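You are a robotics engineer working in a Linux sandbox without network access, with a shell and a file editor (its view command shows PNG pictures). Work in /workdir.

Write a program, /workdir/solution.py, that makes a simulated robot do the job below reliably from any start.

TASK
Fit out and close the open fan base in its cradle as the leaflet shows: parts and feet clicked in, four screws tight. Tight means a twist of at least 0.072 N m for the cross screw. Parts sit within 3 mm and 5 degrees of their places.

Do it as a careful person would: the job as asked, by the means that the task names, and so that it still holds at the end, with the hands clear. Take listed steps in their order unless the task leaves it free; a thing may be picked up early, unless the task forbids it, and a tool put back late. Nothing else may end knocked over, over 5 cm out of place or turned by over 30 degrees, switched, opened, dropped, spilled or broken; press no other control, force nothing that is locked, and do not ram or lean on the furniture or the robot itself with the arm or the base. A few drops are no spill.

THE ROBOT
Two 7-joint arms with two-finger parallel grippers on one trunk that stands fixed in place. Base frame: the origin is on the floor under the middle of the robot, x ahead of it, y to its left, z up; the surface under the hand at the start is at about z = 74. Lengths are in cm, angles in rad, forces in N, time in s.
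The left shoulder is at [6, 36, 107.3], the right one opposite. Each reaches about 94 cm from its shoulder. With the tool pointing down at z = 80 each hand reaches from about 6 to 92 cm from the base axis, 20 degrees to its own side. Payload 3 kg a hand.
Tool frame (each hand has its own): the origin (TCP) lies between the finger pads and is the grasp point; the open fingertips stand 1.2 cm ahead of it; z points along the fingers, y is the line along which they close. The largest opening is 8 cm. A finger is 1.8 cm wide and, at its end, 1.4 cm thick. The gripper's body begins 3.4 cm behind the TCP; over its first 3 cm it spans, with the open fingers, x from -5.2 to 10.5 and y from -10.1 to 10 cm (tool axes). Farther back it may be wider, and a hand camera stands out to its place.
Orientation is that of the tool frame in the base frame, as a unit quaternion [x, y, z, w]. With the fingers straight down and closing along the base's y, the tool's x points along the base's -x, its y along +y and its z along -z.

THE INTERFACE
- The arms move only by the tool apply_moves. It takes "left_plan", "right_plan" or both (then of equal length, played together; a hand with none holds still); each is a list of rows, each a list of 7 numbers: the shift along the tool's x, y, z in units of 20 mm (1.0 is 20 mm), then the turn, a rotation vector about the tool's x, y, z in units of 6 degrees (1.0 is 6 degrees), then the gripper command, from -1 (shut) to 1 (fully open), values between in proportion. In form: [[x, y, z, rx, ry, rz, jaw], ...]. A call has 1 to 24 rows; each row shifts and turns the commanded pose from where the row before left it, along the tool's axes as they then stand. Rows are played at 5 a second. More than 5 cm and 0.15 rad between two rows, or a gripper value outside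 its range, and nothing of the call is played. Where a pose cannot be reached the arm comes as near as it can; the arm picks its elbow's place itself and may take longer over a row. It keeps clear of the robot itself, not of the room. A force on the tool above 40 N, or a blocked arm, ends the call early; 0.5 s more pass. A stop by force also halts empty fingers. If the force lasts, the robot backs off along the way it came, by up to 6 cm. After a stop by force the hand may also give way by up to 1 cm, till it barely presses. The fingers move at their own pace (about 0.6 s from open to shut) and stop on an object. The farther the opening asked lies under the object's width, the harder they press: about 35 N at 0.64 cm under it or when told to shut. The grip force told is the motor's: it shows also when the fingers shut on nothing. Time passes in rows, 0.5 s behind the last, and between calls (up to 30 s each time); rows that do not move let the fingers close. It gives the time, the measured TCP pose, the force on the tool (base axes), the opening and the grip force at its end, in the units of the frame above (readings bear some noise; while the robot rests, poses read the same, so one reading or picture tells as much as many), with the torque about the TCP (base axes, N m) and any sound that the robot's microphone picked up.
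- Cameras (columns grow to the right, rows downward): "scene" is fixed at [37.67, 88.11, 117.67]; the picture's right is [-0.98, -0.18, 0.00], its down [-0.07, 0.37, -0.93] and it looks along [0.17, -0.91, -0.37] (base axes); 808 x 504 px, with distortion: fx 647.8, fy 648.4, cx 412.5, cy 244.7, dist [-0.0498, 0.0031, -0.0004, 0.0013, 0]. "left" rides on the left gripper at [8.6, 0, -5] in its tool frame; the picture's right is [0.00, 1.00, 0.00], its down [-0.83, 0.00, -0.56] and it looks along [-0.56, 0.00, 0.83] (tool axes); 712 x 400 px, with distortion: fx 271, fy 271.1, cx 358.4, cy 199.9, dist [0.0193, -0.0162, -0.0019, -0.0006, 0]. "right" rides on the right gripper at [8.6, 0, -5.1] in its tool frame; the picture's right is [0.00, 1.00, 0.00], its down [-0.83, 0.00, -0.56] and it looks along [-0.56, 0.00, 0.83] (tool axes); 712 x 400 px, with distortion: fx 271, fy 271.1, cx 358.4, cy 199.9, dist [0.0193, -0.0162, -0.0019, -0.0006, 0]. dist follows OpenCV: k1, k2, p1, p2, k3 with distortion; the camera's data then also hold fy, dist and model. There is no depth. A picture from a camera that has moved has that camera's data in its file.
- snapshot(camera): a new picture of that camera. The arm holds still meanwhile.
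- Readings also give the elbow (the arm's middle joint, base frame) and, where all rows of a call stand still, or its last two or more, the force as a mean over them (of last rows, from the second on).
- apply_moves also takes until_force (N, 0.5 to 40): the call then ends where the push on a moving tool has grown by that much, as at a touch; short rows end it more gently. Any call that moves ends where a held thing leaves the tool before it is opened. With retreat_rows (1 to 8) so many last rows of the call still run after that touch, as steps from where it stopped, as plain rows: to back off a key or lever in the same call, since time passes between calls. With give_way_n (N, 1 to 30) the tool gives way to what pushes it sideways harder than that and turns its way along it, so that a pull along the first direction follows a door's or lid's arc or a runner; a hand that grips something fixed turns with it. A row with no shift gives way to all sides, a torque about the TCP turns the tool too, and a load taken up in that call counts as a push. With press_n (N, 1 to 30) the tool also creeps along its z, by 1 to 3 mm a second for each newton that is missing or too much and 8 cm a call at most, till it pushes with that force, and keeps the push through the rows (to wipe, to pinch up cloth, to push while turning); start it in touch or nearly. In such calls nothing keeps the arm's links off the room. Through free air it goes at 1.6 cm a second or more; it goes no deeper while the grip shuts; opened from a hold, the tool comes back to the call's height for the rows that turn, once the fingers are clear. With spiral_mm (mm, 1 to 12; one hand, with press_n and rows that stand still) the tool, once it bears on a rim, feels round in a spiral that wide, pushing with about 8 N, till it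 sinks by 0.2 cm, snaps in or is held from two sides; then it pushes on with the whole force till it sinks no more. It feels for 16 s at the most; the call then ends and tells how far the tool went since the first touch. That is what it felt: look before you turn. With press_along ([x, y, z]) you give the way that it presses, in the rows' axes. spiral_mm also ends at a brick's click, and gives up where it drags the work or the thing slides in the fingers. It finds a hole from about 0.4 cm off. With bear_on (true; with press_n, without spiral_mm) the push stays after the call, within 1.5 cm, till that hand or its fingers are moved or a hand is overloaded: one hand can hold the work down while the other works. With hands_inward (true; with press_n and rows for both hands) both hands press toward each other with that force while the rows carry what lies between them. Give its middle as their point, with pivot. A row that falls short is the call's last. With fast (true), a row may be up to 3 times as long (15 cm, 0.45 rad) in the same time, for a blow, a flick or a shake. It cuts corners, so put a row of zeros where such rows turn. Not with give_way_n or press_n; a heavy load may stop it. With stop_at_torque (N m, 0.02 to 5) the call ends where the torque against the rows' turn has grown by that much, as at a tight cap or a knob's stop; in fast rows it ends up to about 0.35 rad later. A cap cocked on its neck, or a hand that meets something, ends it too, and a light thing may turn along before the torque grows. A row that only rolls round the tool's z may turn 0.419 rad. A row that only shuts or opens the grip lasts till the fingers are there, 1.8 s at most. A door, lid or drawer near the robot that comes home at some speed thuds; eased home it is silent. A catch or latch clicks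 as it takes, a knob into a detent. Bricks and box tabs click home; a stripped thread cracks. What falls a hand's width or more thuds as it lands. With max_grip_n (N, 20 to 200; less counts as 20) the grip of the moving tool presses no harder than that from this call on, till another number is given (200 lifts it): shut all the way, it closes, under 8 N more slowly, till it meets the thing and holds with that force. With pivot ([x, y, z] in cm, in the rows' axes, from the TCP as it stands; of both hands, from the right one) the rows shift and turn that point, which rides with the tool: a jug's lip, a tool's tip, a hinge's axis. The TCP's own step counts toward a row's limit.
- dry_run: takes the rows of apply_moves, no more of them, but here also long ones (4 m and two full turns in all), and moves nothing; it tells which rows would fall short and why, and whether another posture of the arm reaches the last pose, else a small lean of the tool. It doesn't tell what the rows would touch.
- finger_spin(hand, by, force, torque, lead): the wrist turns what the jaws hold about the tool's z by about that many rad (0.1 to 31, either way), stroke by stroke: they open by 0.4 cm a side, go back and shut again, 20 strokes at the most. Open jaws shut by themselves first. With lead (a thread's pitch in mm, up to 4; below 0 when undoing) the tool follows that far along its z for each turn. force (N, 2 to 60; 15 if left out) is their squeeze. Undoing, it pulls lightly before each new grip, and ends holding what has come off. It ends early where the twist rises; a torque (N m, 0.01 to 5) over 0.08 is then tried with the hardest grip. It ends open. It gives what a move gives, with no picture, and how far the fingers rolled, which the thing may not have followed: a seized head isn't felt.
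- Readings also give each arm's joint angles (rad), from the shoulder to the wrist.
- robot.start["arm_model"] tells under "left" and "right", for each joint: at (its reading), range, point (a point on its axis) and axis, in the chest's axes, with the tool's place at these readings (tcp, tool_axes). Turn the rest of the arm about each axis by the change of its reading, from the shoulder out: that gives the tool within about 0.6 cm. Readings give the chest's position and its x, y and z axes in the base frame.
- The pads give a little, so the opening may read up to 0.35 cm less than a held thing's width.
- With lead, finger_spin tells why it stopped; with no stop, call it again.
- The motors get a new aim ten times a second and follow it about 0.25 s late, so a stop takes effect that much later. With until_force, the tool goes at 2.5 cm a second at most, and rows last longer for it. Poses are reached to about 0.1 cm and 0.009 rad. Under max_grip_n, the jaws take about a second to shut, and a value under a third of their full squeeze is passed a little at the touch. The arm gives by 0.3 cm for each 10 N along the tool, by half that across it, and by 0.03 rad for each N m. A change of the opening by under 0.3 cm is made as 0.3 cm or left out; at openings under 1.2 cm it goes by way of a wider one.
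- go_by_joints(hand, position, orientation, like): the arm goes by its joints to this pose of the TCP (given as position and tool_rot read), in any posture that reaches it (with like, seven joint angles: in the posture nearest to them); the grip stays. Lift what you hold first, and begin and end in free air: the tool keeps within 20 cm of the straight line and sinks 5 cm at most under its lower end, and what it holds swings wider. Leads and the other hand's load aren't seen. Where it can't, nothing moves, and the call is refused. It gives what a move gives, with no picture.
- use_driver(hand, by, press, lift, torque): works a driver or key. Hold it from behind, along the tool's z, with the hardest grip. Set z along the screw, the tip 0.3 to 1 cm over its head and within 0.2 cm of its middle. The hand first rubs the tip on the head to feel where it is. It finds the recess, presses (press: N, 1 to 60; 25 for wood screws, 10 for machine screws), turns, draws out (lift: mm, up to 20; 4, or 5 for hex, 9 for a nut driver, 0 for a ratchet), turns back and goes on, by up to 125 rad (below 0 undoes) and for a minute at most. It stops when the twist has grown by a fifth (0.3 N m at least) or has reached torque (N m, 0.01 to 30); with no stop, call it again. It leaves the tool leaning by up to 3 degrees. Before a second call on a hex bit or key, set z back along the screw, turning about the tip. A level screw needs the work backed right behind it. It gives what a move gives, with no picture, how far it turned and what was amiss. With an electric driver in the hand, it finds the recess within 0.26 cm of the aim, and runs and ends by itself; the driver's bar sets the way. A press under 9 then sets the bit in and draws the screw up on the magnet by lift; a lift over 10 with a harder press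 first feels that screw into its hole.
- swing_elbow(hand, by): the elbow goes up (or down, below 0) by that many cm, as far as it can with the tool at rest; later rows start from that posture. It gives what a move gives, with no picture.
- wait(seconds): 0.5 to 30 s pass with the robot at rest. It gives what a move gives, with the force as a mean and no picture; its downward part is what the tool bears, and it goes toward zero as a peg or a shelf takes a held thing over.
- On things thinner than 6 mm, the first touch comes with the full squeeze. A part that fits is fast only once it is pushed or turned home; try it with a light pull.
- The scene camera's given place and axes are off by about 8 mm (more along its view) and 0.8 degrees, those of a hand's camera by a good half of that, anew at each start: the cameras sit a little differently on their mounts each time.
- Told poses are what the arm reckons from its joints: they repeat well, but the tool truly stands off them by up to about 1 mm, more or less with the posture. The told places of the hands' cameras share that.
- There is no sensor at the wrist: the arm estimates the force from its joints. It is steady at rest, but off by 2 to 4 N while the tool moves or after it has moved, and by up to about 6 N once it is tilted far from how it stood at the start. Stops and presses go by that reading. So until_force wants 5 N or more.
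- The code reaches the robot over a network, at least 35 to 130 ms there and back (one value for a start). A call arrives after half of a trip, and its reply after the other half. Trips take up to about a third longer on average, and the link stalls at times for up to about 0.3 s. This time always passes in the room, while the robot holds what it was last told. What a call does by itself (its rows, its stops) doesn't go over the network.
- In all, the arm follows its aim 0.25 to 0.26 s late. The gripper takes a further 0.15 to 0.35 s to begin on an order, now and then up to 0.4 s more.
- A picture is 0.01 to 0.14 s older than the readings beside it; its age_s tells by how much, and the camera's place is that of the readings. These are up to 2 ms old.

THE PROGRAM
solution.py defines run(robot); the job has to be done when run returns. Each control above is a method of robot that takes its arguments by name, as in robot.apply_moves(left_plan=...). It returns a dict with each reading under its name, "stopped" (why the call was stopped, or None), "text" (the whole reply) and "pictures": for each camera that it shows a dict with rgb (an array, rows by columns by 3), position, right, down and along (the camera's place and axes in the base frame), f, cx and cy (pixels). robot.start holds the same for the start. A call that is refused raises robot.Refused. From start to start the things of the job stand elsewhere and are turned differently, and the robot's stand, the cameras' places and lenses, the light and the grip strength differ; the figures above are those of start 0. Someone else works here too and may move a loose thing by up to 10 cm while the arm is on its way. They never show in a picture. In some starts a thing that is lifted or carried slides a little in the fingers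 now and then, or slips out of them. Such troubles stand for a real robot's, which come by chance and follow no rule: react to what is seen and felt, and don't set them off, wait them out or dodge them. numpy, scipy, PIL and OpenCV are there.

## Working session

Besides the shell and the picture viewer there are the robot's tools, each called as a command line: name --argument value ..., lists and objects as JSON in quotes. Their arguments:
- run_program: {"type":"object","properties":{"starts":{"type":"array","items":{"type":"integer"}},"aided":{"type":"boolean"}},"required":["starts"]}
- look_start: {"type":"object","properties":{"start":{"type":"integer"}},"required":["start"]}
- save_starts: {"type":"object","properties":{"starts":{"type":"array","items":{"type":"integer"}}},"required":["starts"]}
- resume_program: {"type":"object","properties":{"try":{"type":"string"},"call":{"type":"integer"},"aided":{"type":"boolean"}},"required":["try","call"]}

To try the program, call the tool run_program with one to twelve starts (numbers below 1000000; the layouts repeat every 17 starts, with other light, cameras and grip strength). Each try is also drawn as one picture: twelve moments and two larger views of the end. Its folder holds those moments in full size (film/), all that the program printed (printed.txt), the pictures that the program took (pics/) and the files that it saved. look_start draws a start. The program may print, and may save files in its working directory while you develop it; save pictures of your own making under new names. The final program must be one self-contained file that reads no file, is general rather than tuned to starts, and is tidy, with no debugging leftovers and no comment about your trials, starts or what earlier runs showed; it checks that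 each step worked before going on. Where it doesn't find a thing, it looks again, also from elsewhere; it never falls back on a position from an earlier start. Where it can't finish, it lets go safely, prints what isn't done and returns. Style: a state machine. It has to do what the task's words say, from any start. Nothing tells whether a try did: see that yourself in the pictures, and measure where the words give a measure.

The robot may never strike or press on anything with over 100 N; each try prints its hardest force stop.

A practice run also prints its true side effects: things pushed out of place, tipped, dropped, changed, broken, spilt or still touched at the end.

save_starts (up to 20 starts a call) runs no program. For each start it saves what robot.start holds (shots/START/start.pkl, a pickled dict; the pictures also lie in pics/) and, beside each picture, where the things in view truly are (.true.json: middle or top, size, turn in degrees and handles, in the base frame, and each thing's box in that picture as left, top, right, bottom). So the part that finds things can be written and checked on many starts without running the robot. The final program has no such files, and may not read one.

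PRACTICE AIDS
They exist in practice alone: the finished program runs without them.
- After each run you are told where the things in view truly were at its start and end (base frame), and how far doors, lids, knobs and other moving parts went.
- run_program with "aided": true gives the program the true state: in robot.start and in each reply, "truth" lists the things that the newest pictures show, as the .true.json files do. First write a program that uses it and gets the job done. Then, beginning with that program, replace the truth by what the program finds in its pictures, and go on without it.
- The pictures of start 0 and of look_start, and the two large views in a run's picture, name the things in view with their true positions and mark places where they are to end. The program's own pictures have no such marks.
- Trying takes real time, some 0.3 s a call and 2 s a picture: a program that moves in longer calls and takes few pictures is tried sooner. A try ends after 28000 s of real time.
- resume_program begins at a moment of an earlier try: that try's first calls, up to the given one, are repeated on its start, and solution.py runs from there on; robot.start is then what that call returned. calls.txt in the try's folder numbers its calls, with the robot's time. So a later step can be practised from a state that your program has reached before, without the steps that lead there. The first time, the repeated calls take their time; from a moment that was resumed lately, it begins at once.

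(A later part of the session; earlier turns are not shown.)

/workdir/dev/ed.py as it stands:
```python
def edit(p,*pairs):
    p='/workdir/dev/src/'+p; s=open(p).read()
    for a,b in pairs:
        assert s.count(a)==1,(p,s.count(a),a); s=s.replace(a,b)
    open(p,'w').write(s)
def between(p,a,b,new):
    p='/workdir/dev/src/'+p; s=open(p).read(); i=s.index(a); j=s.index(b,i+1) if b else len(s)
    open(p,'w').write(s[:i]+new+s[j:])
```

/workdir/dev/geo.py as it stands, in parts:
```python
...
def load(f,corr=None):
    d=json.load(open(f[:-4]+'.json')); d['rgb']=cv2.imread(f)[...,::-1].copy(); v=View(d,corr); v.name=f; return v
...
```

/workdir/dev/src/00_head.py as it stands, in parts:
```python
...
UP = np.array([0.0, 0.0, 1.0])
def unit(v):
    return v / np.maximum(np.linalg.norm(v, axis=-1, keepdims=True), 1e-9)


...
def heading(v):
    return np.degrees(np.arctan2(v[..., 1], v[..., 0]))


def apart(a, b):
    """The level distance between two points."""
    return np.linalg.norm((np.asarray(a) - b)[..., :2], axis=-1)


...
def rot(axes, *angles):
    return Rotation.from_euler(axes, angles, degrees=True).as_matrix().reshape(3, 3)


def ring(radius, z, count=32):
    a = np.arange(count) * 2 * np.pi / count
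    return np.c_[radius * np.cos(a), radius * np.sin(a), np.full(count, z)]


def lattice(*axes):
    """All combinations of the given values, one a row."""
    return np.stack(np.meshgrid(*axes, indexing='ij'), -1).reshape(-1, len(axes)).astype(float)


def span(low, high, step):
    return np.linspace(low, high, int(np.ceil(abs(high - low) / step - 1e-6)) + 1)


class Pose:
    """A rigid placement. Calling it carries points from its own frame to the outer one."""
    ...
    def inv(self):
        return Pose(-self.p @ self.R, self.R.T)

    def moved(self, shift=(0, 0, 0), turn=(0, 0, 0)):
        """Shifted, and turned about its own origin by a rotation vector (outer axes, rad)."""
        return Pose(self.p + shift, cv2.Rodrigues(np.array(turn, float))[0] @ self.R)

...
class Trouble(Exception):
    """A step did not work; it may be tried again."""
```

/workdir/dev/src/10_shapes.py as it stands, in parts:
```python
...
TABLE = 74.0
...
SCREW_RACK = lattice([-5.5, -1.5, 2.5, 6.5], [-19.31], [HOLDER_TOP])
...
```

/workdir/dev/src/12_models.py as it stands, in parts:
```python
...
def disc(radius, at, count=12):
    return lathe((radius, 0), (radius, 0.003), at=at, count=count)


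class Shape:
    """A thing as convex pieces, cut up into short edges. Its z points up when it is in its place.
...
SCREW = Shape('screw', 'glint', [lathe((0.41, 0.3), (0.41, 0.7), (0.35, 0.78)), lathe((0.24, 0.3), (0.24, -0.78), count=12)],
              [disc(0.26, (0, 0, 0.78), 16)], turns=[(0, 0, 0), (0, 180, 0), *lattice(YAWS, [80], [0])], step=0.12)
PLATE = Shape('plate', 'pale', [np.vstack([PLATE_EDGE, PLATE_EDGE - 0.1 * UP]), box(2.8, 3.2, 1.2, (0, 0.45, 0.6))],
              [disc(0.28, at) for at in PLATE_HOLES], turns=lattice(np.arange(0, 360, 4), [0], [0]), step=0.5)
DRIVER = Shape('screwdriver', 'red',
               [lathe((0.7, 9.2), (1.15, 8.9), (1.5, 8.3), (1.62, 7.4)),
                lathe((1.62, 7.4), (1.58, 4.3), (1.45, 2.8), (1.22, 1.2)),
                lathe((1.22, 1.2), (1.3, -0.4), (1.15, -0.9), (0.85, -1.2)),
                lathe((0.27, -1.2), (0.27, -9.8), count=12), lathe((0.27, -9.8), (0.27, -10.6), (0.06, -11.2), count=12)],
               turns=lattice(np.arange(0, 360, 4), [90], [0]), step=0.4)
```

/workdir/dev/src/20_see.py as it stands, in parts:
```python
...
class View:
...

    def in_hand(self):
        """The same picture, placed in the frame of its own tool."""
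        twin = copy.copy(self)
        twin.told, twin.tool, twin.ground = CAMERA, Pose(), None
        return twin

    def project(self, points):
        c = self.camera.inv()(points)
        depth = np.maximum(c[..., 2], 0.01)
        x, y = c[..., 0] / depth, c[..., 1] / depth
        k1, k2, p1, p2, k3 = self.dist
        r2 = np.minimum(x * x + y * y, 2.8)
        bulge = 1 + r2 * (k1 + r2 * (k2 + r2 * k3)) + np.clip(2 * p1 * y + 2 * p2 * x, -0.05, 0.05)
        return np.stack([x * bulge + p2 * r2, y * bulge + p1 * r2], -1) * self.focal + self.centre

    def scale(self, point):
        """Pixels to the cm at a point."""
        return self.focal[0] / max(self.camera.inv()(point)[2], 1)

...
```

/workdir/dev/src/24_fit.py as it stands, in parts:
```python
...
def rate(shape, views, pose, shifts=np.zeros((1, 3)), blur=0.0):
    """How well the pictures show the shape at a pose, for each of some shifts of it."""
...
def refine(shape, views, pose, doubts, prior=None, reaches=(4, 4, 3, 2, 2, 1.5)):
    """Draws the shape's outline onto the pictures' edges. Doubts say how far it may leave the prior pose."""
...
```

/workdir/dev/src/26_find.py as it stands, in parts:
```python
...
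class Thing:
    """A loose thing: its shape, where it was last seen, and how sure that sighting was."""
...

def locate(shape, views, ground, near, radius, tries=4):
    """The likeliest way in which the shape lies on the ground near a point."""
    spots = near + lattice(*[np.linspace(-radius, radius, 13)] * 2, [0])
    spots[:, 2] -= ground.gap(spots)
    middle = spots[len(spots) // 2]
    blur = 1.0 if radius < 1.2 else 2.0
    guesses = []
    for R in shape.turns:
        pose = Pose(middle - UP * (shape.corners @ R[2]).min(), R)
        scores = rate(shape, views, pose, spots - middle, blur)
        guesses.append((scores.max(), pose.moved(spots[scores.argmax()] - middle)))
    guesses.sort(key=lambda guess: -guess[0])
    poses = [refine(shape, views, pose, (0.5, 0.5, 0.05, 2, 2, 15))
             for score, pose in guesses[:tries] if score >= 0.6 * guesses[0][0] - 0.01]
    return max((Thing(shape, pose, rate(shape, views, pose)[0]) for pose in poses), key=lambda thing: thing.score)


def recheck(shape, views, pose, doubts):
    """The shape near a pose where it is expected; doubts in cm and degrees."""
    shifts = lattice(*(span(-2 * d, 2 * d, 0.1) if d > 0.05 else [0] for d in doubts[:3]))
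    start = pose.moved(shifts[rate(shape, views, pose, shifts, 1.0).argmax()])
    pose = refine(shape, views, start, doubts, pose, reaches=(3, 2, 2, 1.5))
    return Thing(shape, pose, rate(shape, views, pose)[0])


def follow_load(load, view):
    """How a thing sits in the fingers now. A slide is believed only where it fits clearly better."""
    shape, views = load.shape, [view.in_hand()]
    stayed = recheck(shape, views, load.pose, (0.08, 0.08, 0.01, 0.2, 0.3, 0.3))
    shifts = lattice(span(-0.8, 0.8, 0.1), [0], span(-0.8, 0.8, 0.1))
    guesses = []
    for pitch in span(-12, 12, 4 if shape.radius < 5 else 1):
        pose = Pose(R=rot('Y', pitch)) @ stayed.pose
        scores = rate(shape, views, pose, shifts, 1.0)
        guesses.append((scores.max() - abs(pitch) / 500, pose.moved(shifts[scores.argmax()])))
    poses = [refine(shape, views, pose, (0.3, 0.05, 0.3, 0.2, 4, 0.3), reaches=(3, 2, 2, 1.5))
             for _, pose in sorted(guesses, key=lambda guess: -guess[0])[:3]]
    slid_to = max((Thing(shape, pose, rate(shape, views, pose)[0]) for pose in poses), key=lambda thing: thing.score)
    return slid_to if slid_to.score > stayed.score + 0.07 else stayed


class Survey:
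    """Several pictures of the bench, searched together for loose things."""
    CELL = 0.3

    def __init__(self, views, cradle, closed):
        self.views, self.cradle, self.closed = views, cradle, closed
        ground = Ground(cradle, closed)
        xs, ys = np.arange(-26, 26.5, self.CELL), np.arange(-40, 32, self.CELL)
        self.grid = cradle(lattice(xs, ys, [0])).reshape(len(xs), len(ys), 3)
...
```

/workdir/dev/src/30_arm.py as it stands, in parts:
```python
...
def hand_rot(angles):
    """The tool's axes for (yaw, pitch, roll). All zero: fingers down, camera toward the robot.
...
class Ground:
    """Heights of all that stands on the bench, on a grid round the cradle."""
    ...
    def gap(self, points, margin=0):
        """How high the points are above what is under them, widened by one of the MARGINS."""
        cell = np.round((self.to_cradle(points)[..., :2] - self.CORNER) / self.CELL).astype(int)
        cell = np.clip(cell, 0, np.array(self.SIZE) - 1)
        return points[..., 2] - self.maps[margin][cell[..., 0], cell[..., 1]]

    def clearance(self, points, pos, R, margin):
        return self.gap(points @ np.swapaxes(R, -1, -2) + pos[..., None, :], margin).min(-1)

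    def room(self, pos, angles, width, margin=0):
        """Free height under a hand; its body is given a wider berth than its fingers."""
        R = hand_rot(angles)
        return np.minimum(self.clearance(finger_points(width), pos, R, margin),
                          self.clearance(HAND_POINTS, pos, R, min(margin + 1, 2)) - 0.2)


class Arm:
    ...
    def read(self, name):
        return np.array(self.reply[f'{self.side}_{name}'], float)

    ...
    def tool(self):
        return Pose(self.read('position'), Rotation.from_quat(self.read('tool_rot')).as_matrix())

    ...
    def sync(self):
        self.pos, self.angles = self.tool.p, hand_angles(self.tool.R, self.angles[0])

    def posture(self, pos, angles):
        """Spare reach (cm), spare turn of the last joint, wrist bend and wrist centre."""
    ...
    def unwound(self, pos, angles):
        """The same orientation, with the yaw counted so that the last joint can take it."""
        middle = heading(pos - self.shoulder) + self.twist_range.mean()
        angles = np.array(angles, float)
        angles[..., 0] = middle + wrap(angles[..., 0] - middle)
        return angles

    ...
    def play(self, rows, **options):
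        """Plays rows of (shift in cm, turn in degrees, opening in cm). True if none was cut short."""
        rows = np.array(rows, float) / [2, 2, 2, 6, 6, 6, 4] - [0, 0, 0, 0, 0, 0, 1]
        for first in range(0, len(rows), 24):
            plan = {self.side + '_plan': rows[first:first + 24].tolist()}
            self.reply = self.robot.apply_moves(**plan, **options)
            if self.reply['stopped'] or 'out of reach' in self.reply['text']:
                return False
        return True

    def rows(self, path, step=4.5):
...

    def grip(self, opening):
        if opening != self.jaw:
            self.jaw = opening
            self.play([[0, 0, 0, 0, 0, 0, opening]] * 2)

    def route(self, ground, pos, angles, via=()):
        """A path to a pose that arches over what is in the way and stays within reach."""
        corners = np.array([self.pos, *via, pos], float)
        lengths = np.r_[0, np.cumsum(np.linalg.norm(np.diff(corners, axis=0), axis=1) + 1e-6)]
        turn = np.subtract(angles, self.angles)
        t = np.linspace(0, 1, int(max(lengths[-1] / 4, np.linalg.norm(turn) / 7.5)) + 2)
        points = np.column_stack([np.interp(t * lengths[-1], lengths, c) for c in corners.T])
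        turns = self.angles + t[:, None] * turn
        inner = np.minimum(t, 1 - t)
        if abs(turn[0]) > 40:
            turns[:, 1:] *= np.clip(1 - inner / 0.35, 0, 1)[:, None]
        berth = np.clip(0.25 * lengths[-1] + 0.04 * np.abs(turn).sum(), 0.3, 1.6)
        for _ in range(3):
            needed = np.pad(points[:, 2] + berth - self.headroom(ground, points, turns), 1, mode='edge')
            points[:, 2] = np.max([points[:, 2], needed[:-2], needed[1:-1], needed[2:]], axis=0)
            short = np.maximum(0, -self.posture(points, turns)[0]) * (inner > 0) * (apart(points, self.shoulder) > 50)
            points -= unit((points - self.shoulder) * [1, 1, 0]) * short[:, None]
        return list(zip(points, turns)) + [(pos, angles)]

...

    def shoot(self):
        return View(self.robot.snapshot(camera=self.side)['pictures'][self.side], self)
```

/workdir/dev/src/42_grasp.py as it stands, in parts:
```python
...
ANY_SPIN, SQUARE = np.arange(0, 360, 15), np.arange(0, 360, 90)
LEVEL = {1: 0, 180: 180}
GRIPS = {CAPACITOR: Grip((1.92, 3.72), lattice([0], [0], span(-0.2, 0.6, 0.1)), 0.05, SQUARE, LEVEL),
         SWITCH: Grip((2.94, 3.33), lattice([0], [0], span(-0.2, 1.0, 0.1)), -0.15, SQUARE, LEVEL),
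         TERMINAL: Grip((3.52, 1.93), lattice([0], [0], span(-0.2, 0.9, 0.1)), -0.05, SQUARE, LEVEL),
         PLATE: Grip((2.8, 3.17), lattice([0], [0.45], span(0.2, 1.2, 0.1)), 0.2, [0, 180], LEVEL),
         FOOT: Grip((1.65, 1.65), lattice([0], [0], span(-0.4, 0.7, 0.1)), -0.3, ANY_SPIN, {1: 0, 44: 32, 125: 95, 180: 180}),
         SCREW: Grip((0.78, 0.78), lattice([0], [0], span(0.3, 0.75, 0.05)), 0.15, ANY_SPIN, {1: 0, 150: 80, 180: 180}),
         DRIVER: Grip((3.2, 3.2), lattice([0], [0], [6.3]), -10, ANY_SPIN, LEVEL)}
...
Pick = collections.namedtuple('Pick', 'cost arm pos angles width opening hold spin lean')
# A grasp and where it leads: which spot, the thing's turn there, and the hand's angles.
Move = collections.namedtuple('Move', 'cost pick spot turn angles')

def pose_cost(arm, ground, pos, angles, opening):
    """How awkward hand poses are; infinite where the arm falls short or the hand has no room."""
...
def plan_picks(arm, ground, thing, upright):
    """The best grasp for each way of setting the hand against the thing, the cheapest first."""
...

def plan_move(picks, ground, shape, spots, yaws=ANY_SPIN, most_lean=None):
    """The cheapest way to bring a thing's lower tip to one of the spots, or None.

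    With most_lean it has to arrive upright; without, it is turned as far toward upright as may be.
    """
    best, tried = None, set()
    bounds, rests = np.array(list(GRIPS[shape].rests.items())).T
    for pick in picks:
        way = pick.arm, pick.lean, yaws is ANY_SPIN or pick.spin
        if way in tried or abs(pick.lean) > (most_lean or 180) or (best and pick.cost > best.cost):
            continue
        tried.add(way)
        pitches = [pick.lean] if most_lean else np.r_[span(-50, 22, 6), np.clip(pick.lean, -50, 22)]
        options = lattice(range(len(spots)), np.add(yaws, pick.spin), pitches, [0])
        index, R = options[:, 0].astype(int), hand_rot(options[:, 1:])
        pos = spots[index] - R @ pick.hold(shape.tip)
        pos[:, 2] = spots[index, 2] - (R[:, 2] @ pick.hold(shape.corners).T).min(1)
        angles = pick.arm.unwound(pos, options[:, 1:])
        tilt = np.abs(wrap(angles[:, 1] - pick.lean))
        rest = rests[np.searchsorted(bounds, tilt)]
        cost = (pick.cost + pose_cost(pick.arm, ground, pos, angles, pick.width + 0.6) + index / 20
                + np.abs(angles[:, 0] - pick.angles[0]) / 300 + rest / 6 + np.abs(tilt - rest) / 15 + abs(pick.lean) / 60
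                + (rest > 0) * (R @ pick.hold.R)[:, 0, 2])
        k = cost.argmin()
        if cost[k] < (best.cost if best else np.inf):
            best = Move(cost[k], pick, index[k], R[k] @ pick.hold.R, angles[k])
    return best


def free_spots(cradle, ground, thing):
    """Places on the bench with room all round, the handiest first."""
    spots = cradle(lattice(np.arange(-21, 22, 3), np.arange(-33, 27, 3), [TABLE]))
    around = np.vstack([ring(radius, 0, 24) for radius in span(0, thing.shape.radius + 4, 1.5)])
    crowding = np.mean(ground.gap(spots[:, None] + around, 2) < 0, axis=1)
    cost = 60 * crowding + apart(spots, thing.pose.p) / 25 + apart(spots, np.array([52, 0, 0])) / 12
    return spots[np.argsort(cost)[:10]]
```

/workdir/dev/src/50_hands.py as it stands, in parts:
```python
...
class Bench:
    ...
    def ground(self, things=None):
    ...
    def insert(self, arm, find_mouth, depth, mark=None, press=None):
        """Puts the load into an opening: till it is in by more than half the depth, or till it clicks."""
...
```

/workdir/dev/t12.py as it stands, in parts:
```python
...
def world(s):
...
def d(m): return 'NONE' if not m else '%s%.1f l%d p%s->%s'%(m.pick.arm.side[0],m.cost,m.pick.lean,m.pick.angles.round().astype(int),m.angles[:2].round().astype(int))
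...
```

View /tmp/a.png

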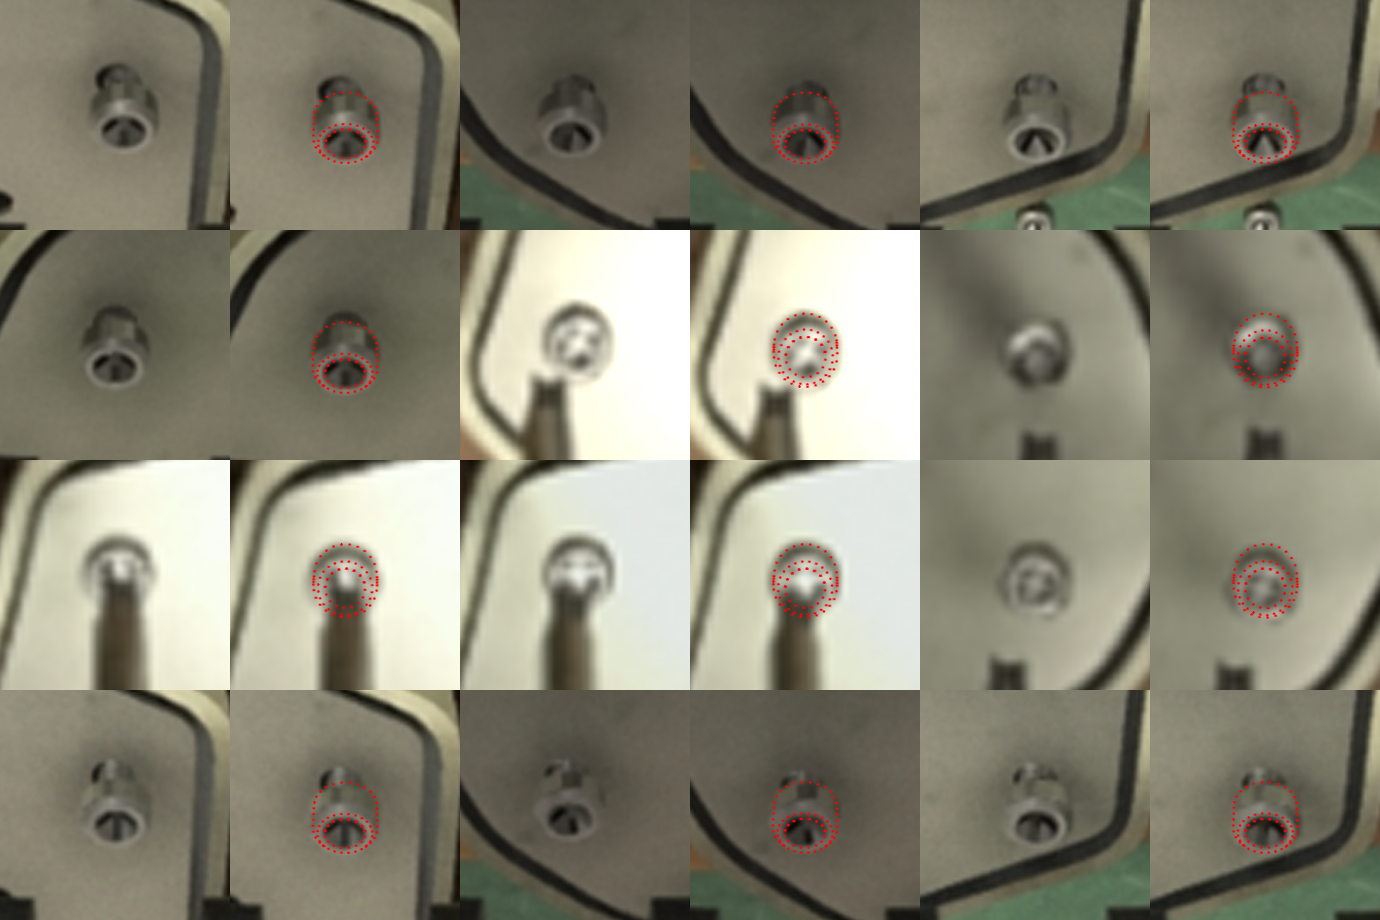

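```bash
cd /workdir/dev; cat > /tmp/e.py <<'E'
import sys; sys.path.insert(0,'/workdir/dev')
from ed import *
edit('12_models.py',("PLATE = Shape(","""SCREW_HEAD = Shape('screw head', 'glint', SCREW.pieces[:1], [disc(0.26, (0, 0, 0.78), 16)], step=0.12)
PLATE = Shape("""))
between('20_see.py','    def in_hand(self):','    def project(','''    def in_frame(self, frame):
        """The same picture, placed in another frame."""
        twin = copy.copy(self)
        twin.told, twin.tool, twin.ground = frame.inv() @ self.told, frame.inv() @ self.tool, None
        return twin

''')
between('26_find.py','def locate(','def recheck(','''def locate(shape, views, ground, near, radius, others=(), tries=4):
    """The likeliest way in which the shape lies on the ground near a point, where no other thing is."""
    blur = 1.0 if radius < 1.2 else 2.0
    step = (1.2 + blur) / max(view.scale(near) for view in views)
    spots = near + lattice(*[span(-radius, radius, step)] * 2, [0])
    for other in others:
        spots = spots[(apart(spots, other.pose.p) > 0.7 * other.shape.width) | (apart(spots, near) < step)]
    spots[:, 2] -= ground.gap(spots)
    middle = np.median(spots, axis=0)
    guesses = []
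    for R in shape.turns:
        pose = Pose(middle - UP * (shape.corners @ R[2]).min(), R)
        scores = rate(shape, views, pose, spots - middle, blur)
        guesses.append((scores.max(), pose.moved(spots[scores.argmax()] - middle)))
    guesses.sort(key=lambda guess: -guess[0])
    poses = [refine(shape, views, pose, (0.5, 0.5, 0.05, 2, 2, 15))
             for score, pose in guesses[:tries] if score >= 0.6 * guesses[0][0] - 0.01]
    return max((Thing(shape, pose, rate(shape, views, pose)[0]) for pose in poses), key=lambda thing: thing.score)


''')
between('26_find.py','def follow_load(','class Survey','''def follow_load(load, view, height_known=False):
    """How a thing sits in the fingers now. A slide is believed only where it fits clearly better."""
    frame = Pose(view.tool.p, rot('Z', heading(view.tool.R[:, 1]) - 90))
    shape, views = load.shape, [view.in_frame(frame)]
    hand = views[0].tool
    stayed = recheck(shape, views, hand @ load.pose, (0.08, 0.08, 0.01, 0.2, 0.3, 0.3))
    shifts = lattice(span(-0.9, 0.9, 0.1), [0], [0] if height_known else span(-0.8, 0.8, 0.1))
    pivot = Pose(hand((0, 0, 0.3)) if shape is DRIVER else stayed.pose.p)
    guesses = []
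    for pitch in span(-40, 40, 1) if shape is DRIVER else span(-12, 12, 2):
        pose = pivot @ Pose(R=rot('Y', pitch)) @ pivot.inv() @ stayed.pose
        scores = rate(shape, views, pose, shifts, 1.0)
        guesses.append((scores.max() - abs(pitch) / 500, pose.moved(shifts[scores.argmax()])))
    poses = [refine(shape, views, pose, (0.3, 0.05, 0.01 if height_known else 0.3, 0.2, 4, 0.3), reaches=(3, 2, 2, 1.5))
             for _, pose in sorted(guesses, key=lambda guess: -guess[0])[:3]]
    slid_to = max((Thing(shape, pose, rate(shape, views, pose)[0]) for pose in poses), key=lambda thing: thing.score)
    best = slid_to if slid_to.score > stayed.score + 0.07 else stayed
    return Thing(shape, hand.inv() @ best.pose, best.score)


''')
between('30_arm.py','    def route(self','    def shoot(','''    def route(self, ground, pos, angles, opening, via=()):
        """A path to a pose that arches over what is in the way and stays within reach. A load is kept low."""
        corners = np.array([self.pos, *via, pos], float)
        if self.load:
            corners[:, 2] = corners[:, 2].min()
        lengths = np.r_[0, np.cumsum(np.linalg.norm(np.diff(corners, axis=0), axis=1) + 1e-6)]
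        turn = np.subtract(angles, self.angles)
        t = np.linspace(0, 1, int(max(lengths[-1] / (2.5 if self.load else 4), np.linalg.norm(turn) / 7.5)) + 2)
        points = np.column_stack([np.interp(t * lengths[-1], lengths, c) for c in corners.T])
        points[[0, -1]] = self.pos, pos
        turns = self.angles + t[:, None] * turn
        inner = np.minimum(t, 1 - t)
        if abs(turn[0]) > 40:
            turns[:, 1:] *= np.clip(1 - inner / 0.35, 0, 1)[:, None]
        berth = np.clip(0.25 * lengths[-1] + 0.04 * np.abs(turn).sum(), 0.3, 1.6)
        for _ in range(3):
            needed = np.pad(points[:, 2] + berth - self.headroom(ground, points, turns, opening), 1, mode='edge')
            points[:, 2] = np.max([points[:, 2], needed[:-2], needed[1:-1], needed[2:]], axis=0)
            short = np.maximum(0, -self.posture(points, turns)[0]) * (inner > 0) * (apart(points, self.shoulder) > 50)
            points -= unit((points - self.shoulder) * [1, 1, 0]) * short[:, None]
        return list(zip(points, turns)) + [(pos, angles)]

    def headroom(self, ground, pos, angles, opening):
        free = np.min([ground.room(pos, angles, width, 2) for width in span(self.width, opening or self.width, 3)], axis=0)
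        if self.load:
            free = np.minimum(free, ground.clearance(self.load.pose(self.load.shape.points), pos, hand_rot(angles), 2))
        return free

''')
edit('30_arm.py',("""            self.reply = self.robot.apply_moves(**plan, **options)
""","""            self.reply = self.robot.apply_moves(**plan, **options)
            if self.load and ('left the tool' in (self.reply['stopped'] or '') or self.width < self.pick.width - 0.5):
                self.sync()
                raise Slip(f'the {self.load.shape.name} slipped from the fingers')
"""),
("""    def grip(self, opening):
        if opening != self.jaw:
            self.jaw = opening
            self.play([[0, 0, 0, 0, 0, 0, opening]] * 2)
""","""    def grip(self, opening):
        self.jaw = opening
        self.play([[0, 0, 0, 0, 0, 0, opening]] * 2)
"""))
edit('00_head.py',('''    """A step did not work; it may be tried again."""
''','''    """A step did not work; it may be tried again."""


class Slip(Trouble):
    """A hand has lost its load."""
'''))
open('/workdir/dev/src/40_plan.py','a').write('''

def detour(cradle, start, goal):
    """Corners of a way that keeps a load beside the cradle for as long as it can."""
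    start, goal = cradle.inv()([start, goal])
    corners = lattice([-13, 13], [-18, 18, start[1], goal[1]], [start[2]])
    ways = [[]] + [[a] for a in corners] + [[a, b] for a in corners for b in corners]

    def cost(way):
        legs = np.linspace([start, *way], [*way, goal], 40)
        over = np.all(np.abs(legs[..., :2]) < (9.5, 15), axis=-1).mean(0)
        return apart(legs[0], legs[-1]) @ (1 + 3 * over) + 2 * len(way)
    return [cradle(corner) for corner in min(ways, key=cost)]
''')
between('42_grasp.py','def free_spots(',None,'''def free_spots(cradle, ground, thing):
    """Places on the bench with room all round, the handiest first."""
    spots = cradle(lattice(np.arange(-21, 22, 3), np.arange(-33, 27, 3), [TABLE]))
    around = np.vstack([ring(radius, 0, 24) for radius in span(0, thing.shape.radius + 4, 1.5)])
    crowding = np.mean(ground.gap(spots[:, None] + around, 2) < -0.05, axis=1)
    cost = 60 * crowding + apart(spots, thing.pose.p) / 25 + apart(spots, np.array([52, 0, 0])) / 12
    return spots[np.argsort(cost)[:10]]
''')
E
python /tmp/e.py; cat > t15.py <<'E'
from t12 import *
A,C,K=world(10)
K=[k for k in K if k.shape is DRIVER]
for xy in((44,0),(44,-20),(55,22),(74,0),(74,20),(82,-10)):
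  out=[]
  for yaw in range(0,360,60):
    R=rot('ZXY',yaw,80,0); t=Thing(SCREW,Pose((*xy,TABLE-(SCREW.corners@R[2]).min()),R),1)
    G=Ground(C,True,[x for k in K for x in k.solids])
    P=sorted([p for a in A.values() for p in plan_picks(a,G,t,True)],key=lambda p:p.cost)
    m=plan_move(P,G,SCREW,C(SCREW_RACK-.35*UP),most_lean=66); out.append(d(m)+(str(m.pick.hold.p) if m else str(sorted({p.lean for p in P},key=abs)[:2])))
  print(xy,*out,sep=' | ')
E
time python t15.py
```

```text
(44, 0) | NONE[] | NONE[81, 84] | NONE[81, 84] | NONE[] | NONE[30, 33] | NONE[30, 33]
(44, -20) | NONE[30, 33] | NONE[45, 48] | NONE[45, 48] | NONE[30, 33] | NONE[30, 33] | NONE[30, 33]
(55, 22) | NONE[72, 75] | NONE[45, 48] | NONE[42, 45] | NONE[51, 54] | NONE[42, 45] | NONE[-120, -123]
(74, 0) | NONE[] | NONE[-75, -78] | NONE[-75, -78] | NONE[] | NONE[81, 84] | NONE[81, 84]
(74, 20) | NONE[42, 45] | NONE[57, 60] | NONE[51, 54] | NONE[51, 54] | NONE[-60, -63] | NONE[30, 33]
(82, -10) | NONE[] | NONE[105, -108] | NONE[105] | NONE[] | NONE[30, 33] | NONE[-57, -60]
real	0m34.893s
user	0m33.996s
sys	0m0.298s
```

```bash
cd /workdir/dev; cat > /tmp/e.py <<'E'
import sys; sys.path.insert(0,'/workdir/dev')
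from ed import *
edit('42_grasp.py',("{1: 0, 150: 80, 180: 180}","{7: 0, 150: 80, 180: 180}"),
("LEVEL = {1: 0, 180: 180}","LEVEL, CUBE = {1: 0, 180: 180}, {25: 0, 150: 90, 180: 180}"),
("0.05, SQUARE, LEVEL","0.05, SQUARE, CUBE"),("-0.15, SQUARE, LEVEL","-0.15, SQUARE, CUBE"))  if 0 else None
s=open('/workdir/dev/src/42_grasp.py').read().replace('SQUARE, LEVEL','SQUARE, CUBE').replace("{1: 0, 150: 80, 180: 180}","{7: 0, 150: 80, 180: 180}").replace("LEVEL = {1: 0, 180: 180}","LEVEL, CUBE = {1: 0, 180: 180}, {28: 0, 150: 90, 180: 180}")
open('/workdir/dev/src/42_grasp.py','w').write(s)
between('42_grasp.py','def plan_move(','def free_spots','''def plan_scoops(arm, ground, thing):
    """Rough grasps from above for a thing that lies awkwardly; they only serve to move it."""
    corners = thing.pose(thing.shape.corners)
    options = lattice(span(0, 350, 10), [0, -15, -30, 15], [0, -12, 12], [0, -0.6, 0.6], [0, -0.2, 0.2])
    R = hand_rot(options[:, :3])
    local = corners @ R
    widths = np.ptp(local[..., 1], axis=1)
    middles = (local.min(1) + local.max(1)) / 2 + np.c_[options[:, 3:], np.full(len(R), -0.4)]
    picks = []
    for opening in np.arange(1.5, 6.1, 0.5):
        fits = np.flatnonzero((opening > widths + 0.5) & (opening < widths + 1.5))
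        if not len(fits):
            continue
        pos = np.einsum('nij,nj->ni', R[fits], middles[fits])
        angles = arm.unwound(pos, options[fits, :3])
        raised = np.maximum(0, 0.12 - ground.room(pos, angles, opening))
        pos[:, 2] += raised
        cost = (4 + pose_cost(arm, ground, pos, angles, opening) + 6 * raised + 3 * widths[fits] - 2 * opening
                + 2 * np.abs(options[fits, 3:]).sum(1) + arm.parked + np.where(raised > 0.3 + 0.4 * np.ptp(corners[:, 2]), np.inf, 0))
        k = cost.argmin()
        if cost[k] < np.inf:
            hold = Pose(pos[k], R[fits[k]]).inv() @ thing.pose
            picks.append(Pick(cost[k], arm, pos[k], angles[k], widths[fits[k]], opening, hold, 0, None))
    return picks


def plan_move(picks, ground, shape, spots, yaws=ANY_SPIN, most_lean=None):
    """The cheapest way to bring a thing's lower tip to one of the spots, or None.

    With most_lean it has to arrive upright; without, it is turned as far toward upright as may be.
    """
    best, tried = None, set()
    bounds, rests = np.array(list(GRIPS[shape].rests.items())).T
    for pick in sorted(picks, key=lambda pick: pick.cost):
        way = pick.arm, pick.lean, GRIPS[shape].spins is ANY_SPIN or pick.spin
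        if way in tried or (most_lean and abs(pick.lean) > most_lean) or (best and pick.cost > best.cost):
            continue
        tried.add(way)
        if pick.lean is None:
            pitches = pick.angles[1:2]
        else:
            pitches = [pick.lean] if most_lean else np.r_[span(-50, 24, 6), np.clip(pick.lean, -50, 24)]
        options = lattice(range(len(spots)), np.add(yaws, pick.spin), pitches, [0])
        index, R = options[:, 0].astype(int), hand_rot(options[:, 1:])
        pos = spots[index] - R @ pick.hold(shape.tip)
        pos[:, 2] = spots[index, 2] - (R[:, 2] @ pick.hold(shape.corners).T).min(1)
        angles = pick.arm.unwound(pos, options[:, 1:])
        tops = R @ pick.hold.R[:, 2]
        tilt = np.degrees(np.arccos(np.clip(tops[:, 2], -1, 1)))
        rest = rests[np.searchsorted(bounds, tilt)]
        cost = (pick.cost + pose_cost(pick.arm, ground, pos, angles, pick.width + 0.6) + index / 20
                + np.abs(angles[:, 0] - pick.angles[0]) / 300 + rest / 6 + np.abs(tilt - rest) / 15
                + abs(pick.lean or 0) / 60 + (rest > 0) * tops[:, 0])
        k = cost.argmin()
        if cost[k] < (best.cost if best else np.inf):
            best = Move(cost[k], pick, index[k], R[k] @ pick.hold.R, pos[k], angles[k])
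    return best


''')
edit('42_grasp.py',("'cost pick spot turn angles'","'cost pick spot turn pos angles'"),("and the hand's angles.\nMove","and the hand's pose.\nMove"))
edit('30_arm.py',("self.width < self.pick.width - 0.5","self.width < 0.25"))
E
python /tmp/e.py; cat > t15.py <<'E'
from t12 import *
def d(m): return 'NONE' if not m else '%s%.1f l%s p%s->%s'%(m.pick.arm.side[0],m.cost,m.pick.lean,m.pick.angles.round().astype(int),m.angles[:2].round().astype(int))
A,C,K=world(10)
K=[k for k in K if k.shape is DRIVER]
for xy in((44,0),(49.3,-8),(44,-20),(55,22),(74,0),(74,20),(82,-10)):
  out=[]
  for yaw in range(0,360,90):
    R=rot('ZXY',yaw,80,0); t=Thing(SCREW,Pose((*xy,TABLE-(SCREW.corners@R[2]).min()),R),1)
    G=Ground(C,True,[x for k in K for x in k.solids])
    P=[p for a in A.values() for p in plan_picks(a,G,t,True)]
    m=plan_move(P,G,SCREW,C(SCREW_RACK-.2*UP),most_lean=66)
    if m: out.append('RACK '+d(m)+str(m.pick.hold(.525*UP)))
    else:
        P=[p for a in A.values() for p in plan_picks(a,G,t,False)] or [p for a in A.values() for p in plan_scoops(a,G,t)]
        S=free_spots(C,G,t); m=plan_move(P,G,SCREW,S); out.append(d(m)+(str(S[m.spot][:2].round()) if m else ''))
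  print(xy,*out,sep=' | ')
E
time python t15.py
```

```text
(44, 0) | r21.0 lNone p[30  0  0]->[-45   0][44.  4.] | l19.0 l78 p[ 0 -2  0]->[-120    1][44. -5.] | l21.5 lNone p[30  0  0]->[45  0][44. -5.] | RACK r17.6 l33 p[180 -47   0]->[180  33][-0.6 -0.   1. ]
(49.3, -8) | NONE | l22.5 l84 p[0 4 0]->[-210    1][44. -8.] | NONE | RACK l17.6 l30 p[-180  -50    0]->[ 0 30][-0.6 -0.   1. ]
(44, -20) | RACK r18.8 l30 p[-90 -50   0]->[75 30][-0.6  0.   1. ] | l18.4 l78 p[ 0 -2  0]->[-195    1][ 44. -11.] | RACK r16.2 l30 p[ 90 -50   0]->[75 30][-0.6  0.   1. ] | RACK l17.0 l30 p[-180  -50    0]->[ 0 30][-0.6 -0.   1. ]
(55, 22) | l19.6 l78 p[-90  -2   0]->[-150    1][44. 10.] | r27.8 l-126 p[180 -46   0]->[ 15 -44][41.  4.] | l19.1 l-81 p[-90  -1   0]->[-15  -4][44.  1.] | RACK r16.5 l30 p[180 -50   0]->[180  30][-0.6 -0.   1. ]
(74, 0) | l20.7 lNone p[-180    0    0]->[-195    0][74.  1.] | r19.2 l-81 p[180  -1   0]->[15 -4][44.  1.] | l20.3 lNone p[-210    0    0]->[-165    0][74.  1.] | l18.1 l78 p[-180   -2    0]->[-180    1][74.  1.]
(74, 20) | l18.4 l78 p[-90  -2   0]->[-165    1][74. 13.] | l18.4 l78 p[ 0 -2  0]->[-165    1][74. 13.] | RACK l17.5 l-63 p[-90  17   0]->[-165  -63][0.1  0.   1.05] | RACK l18.3 l-63 p[ 0 17  0]->[-165  -63][0.1  0.   1.05]
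(82, -10) | r23.5 lNone p[ 0 15  0]->[-60  15][77. -8.] | r20.4 l87 p[0 7 0]->[165   7][74. -5.] | r23.2 lNone p[ 0 15  0]->[120  15][74. -8.] | r18.7 l-72 p[0 8 0]->[15  1][ 74. -11.]
real	1m17.346s
user	1m39.744s
sys	0m0.380s
```

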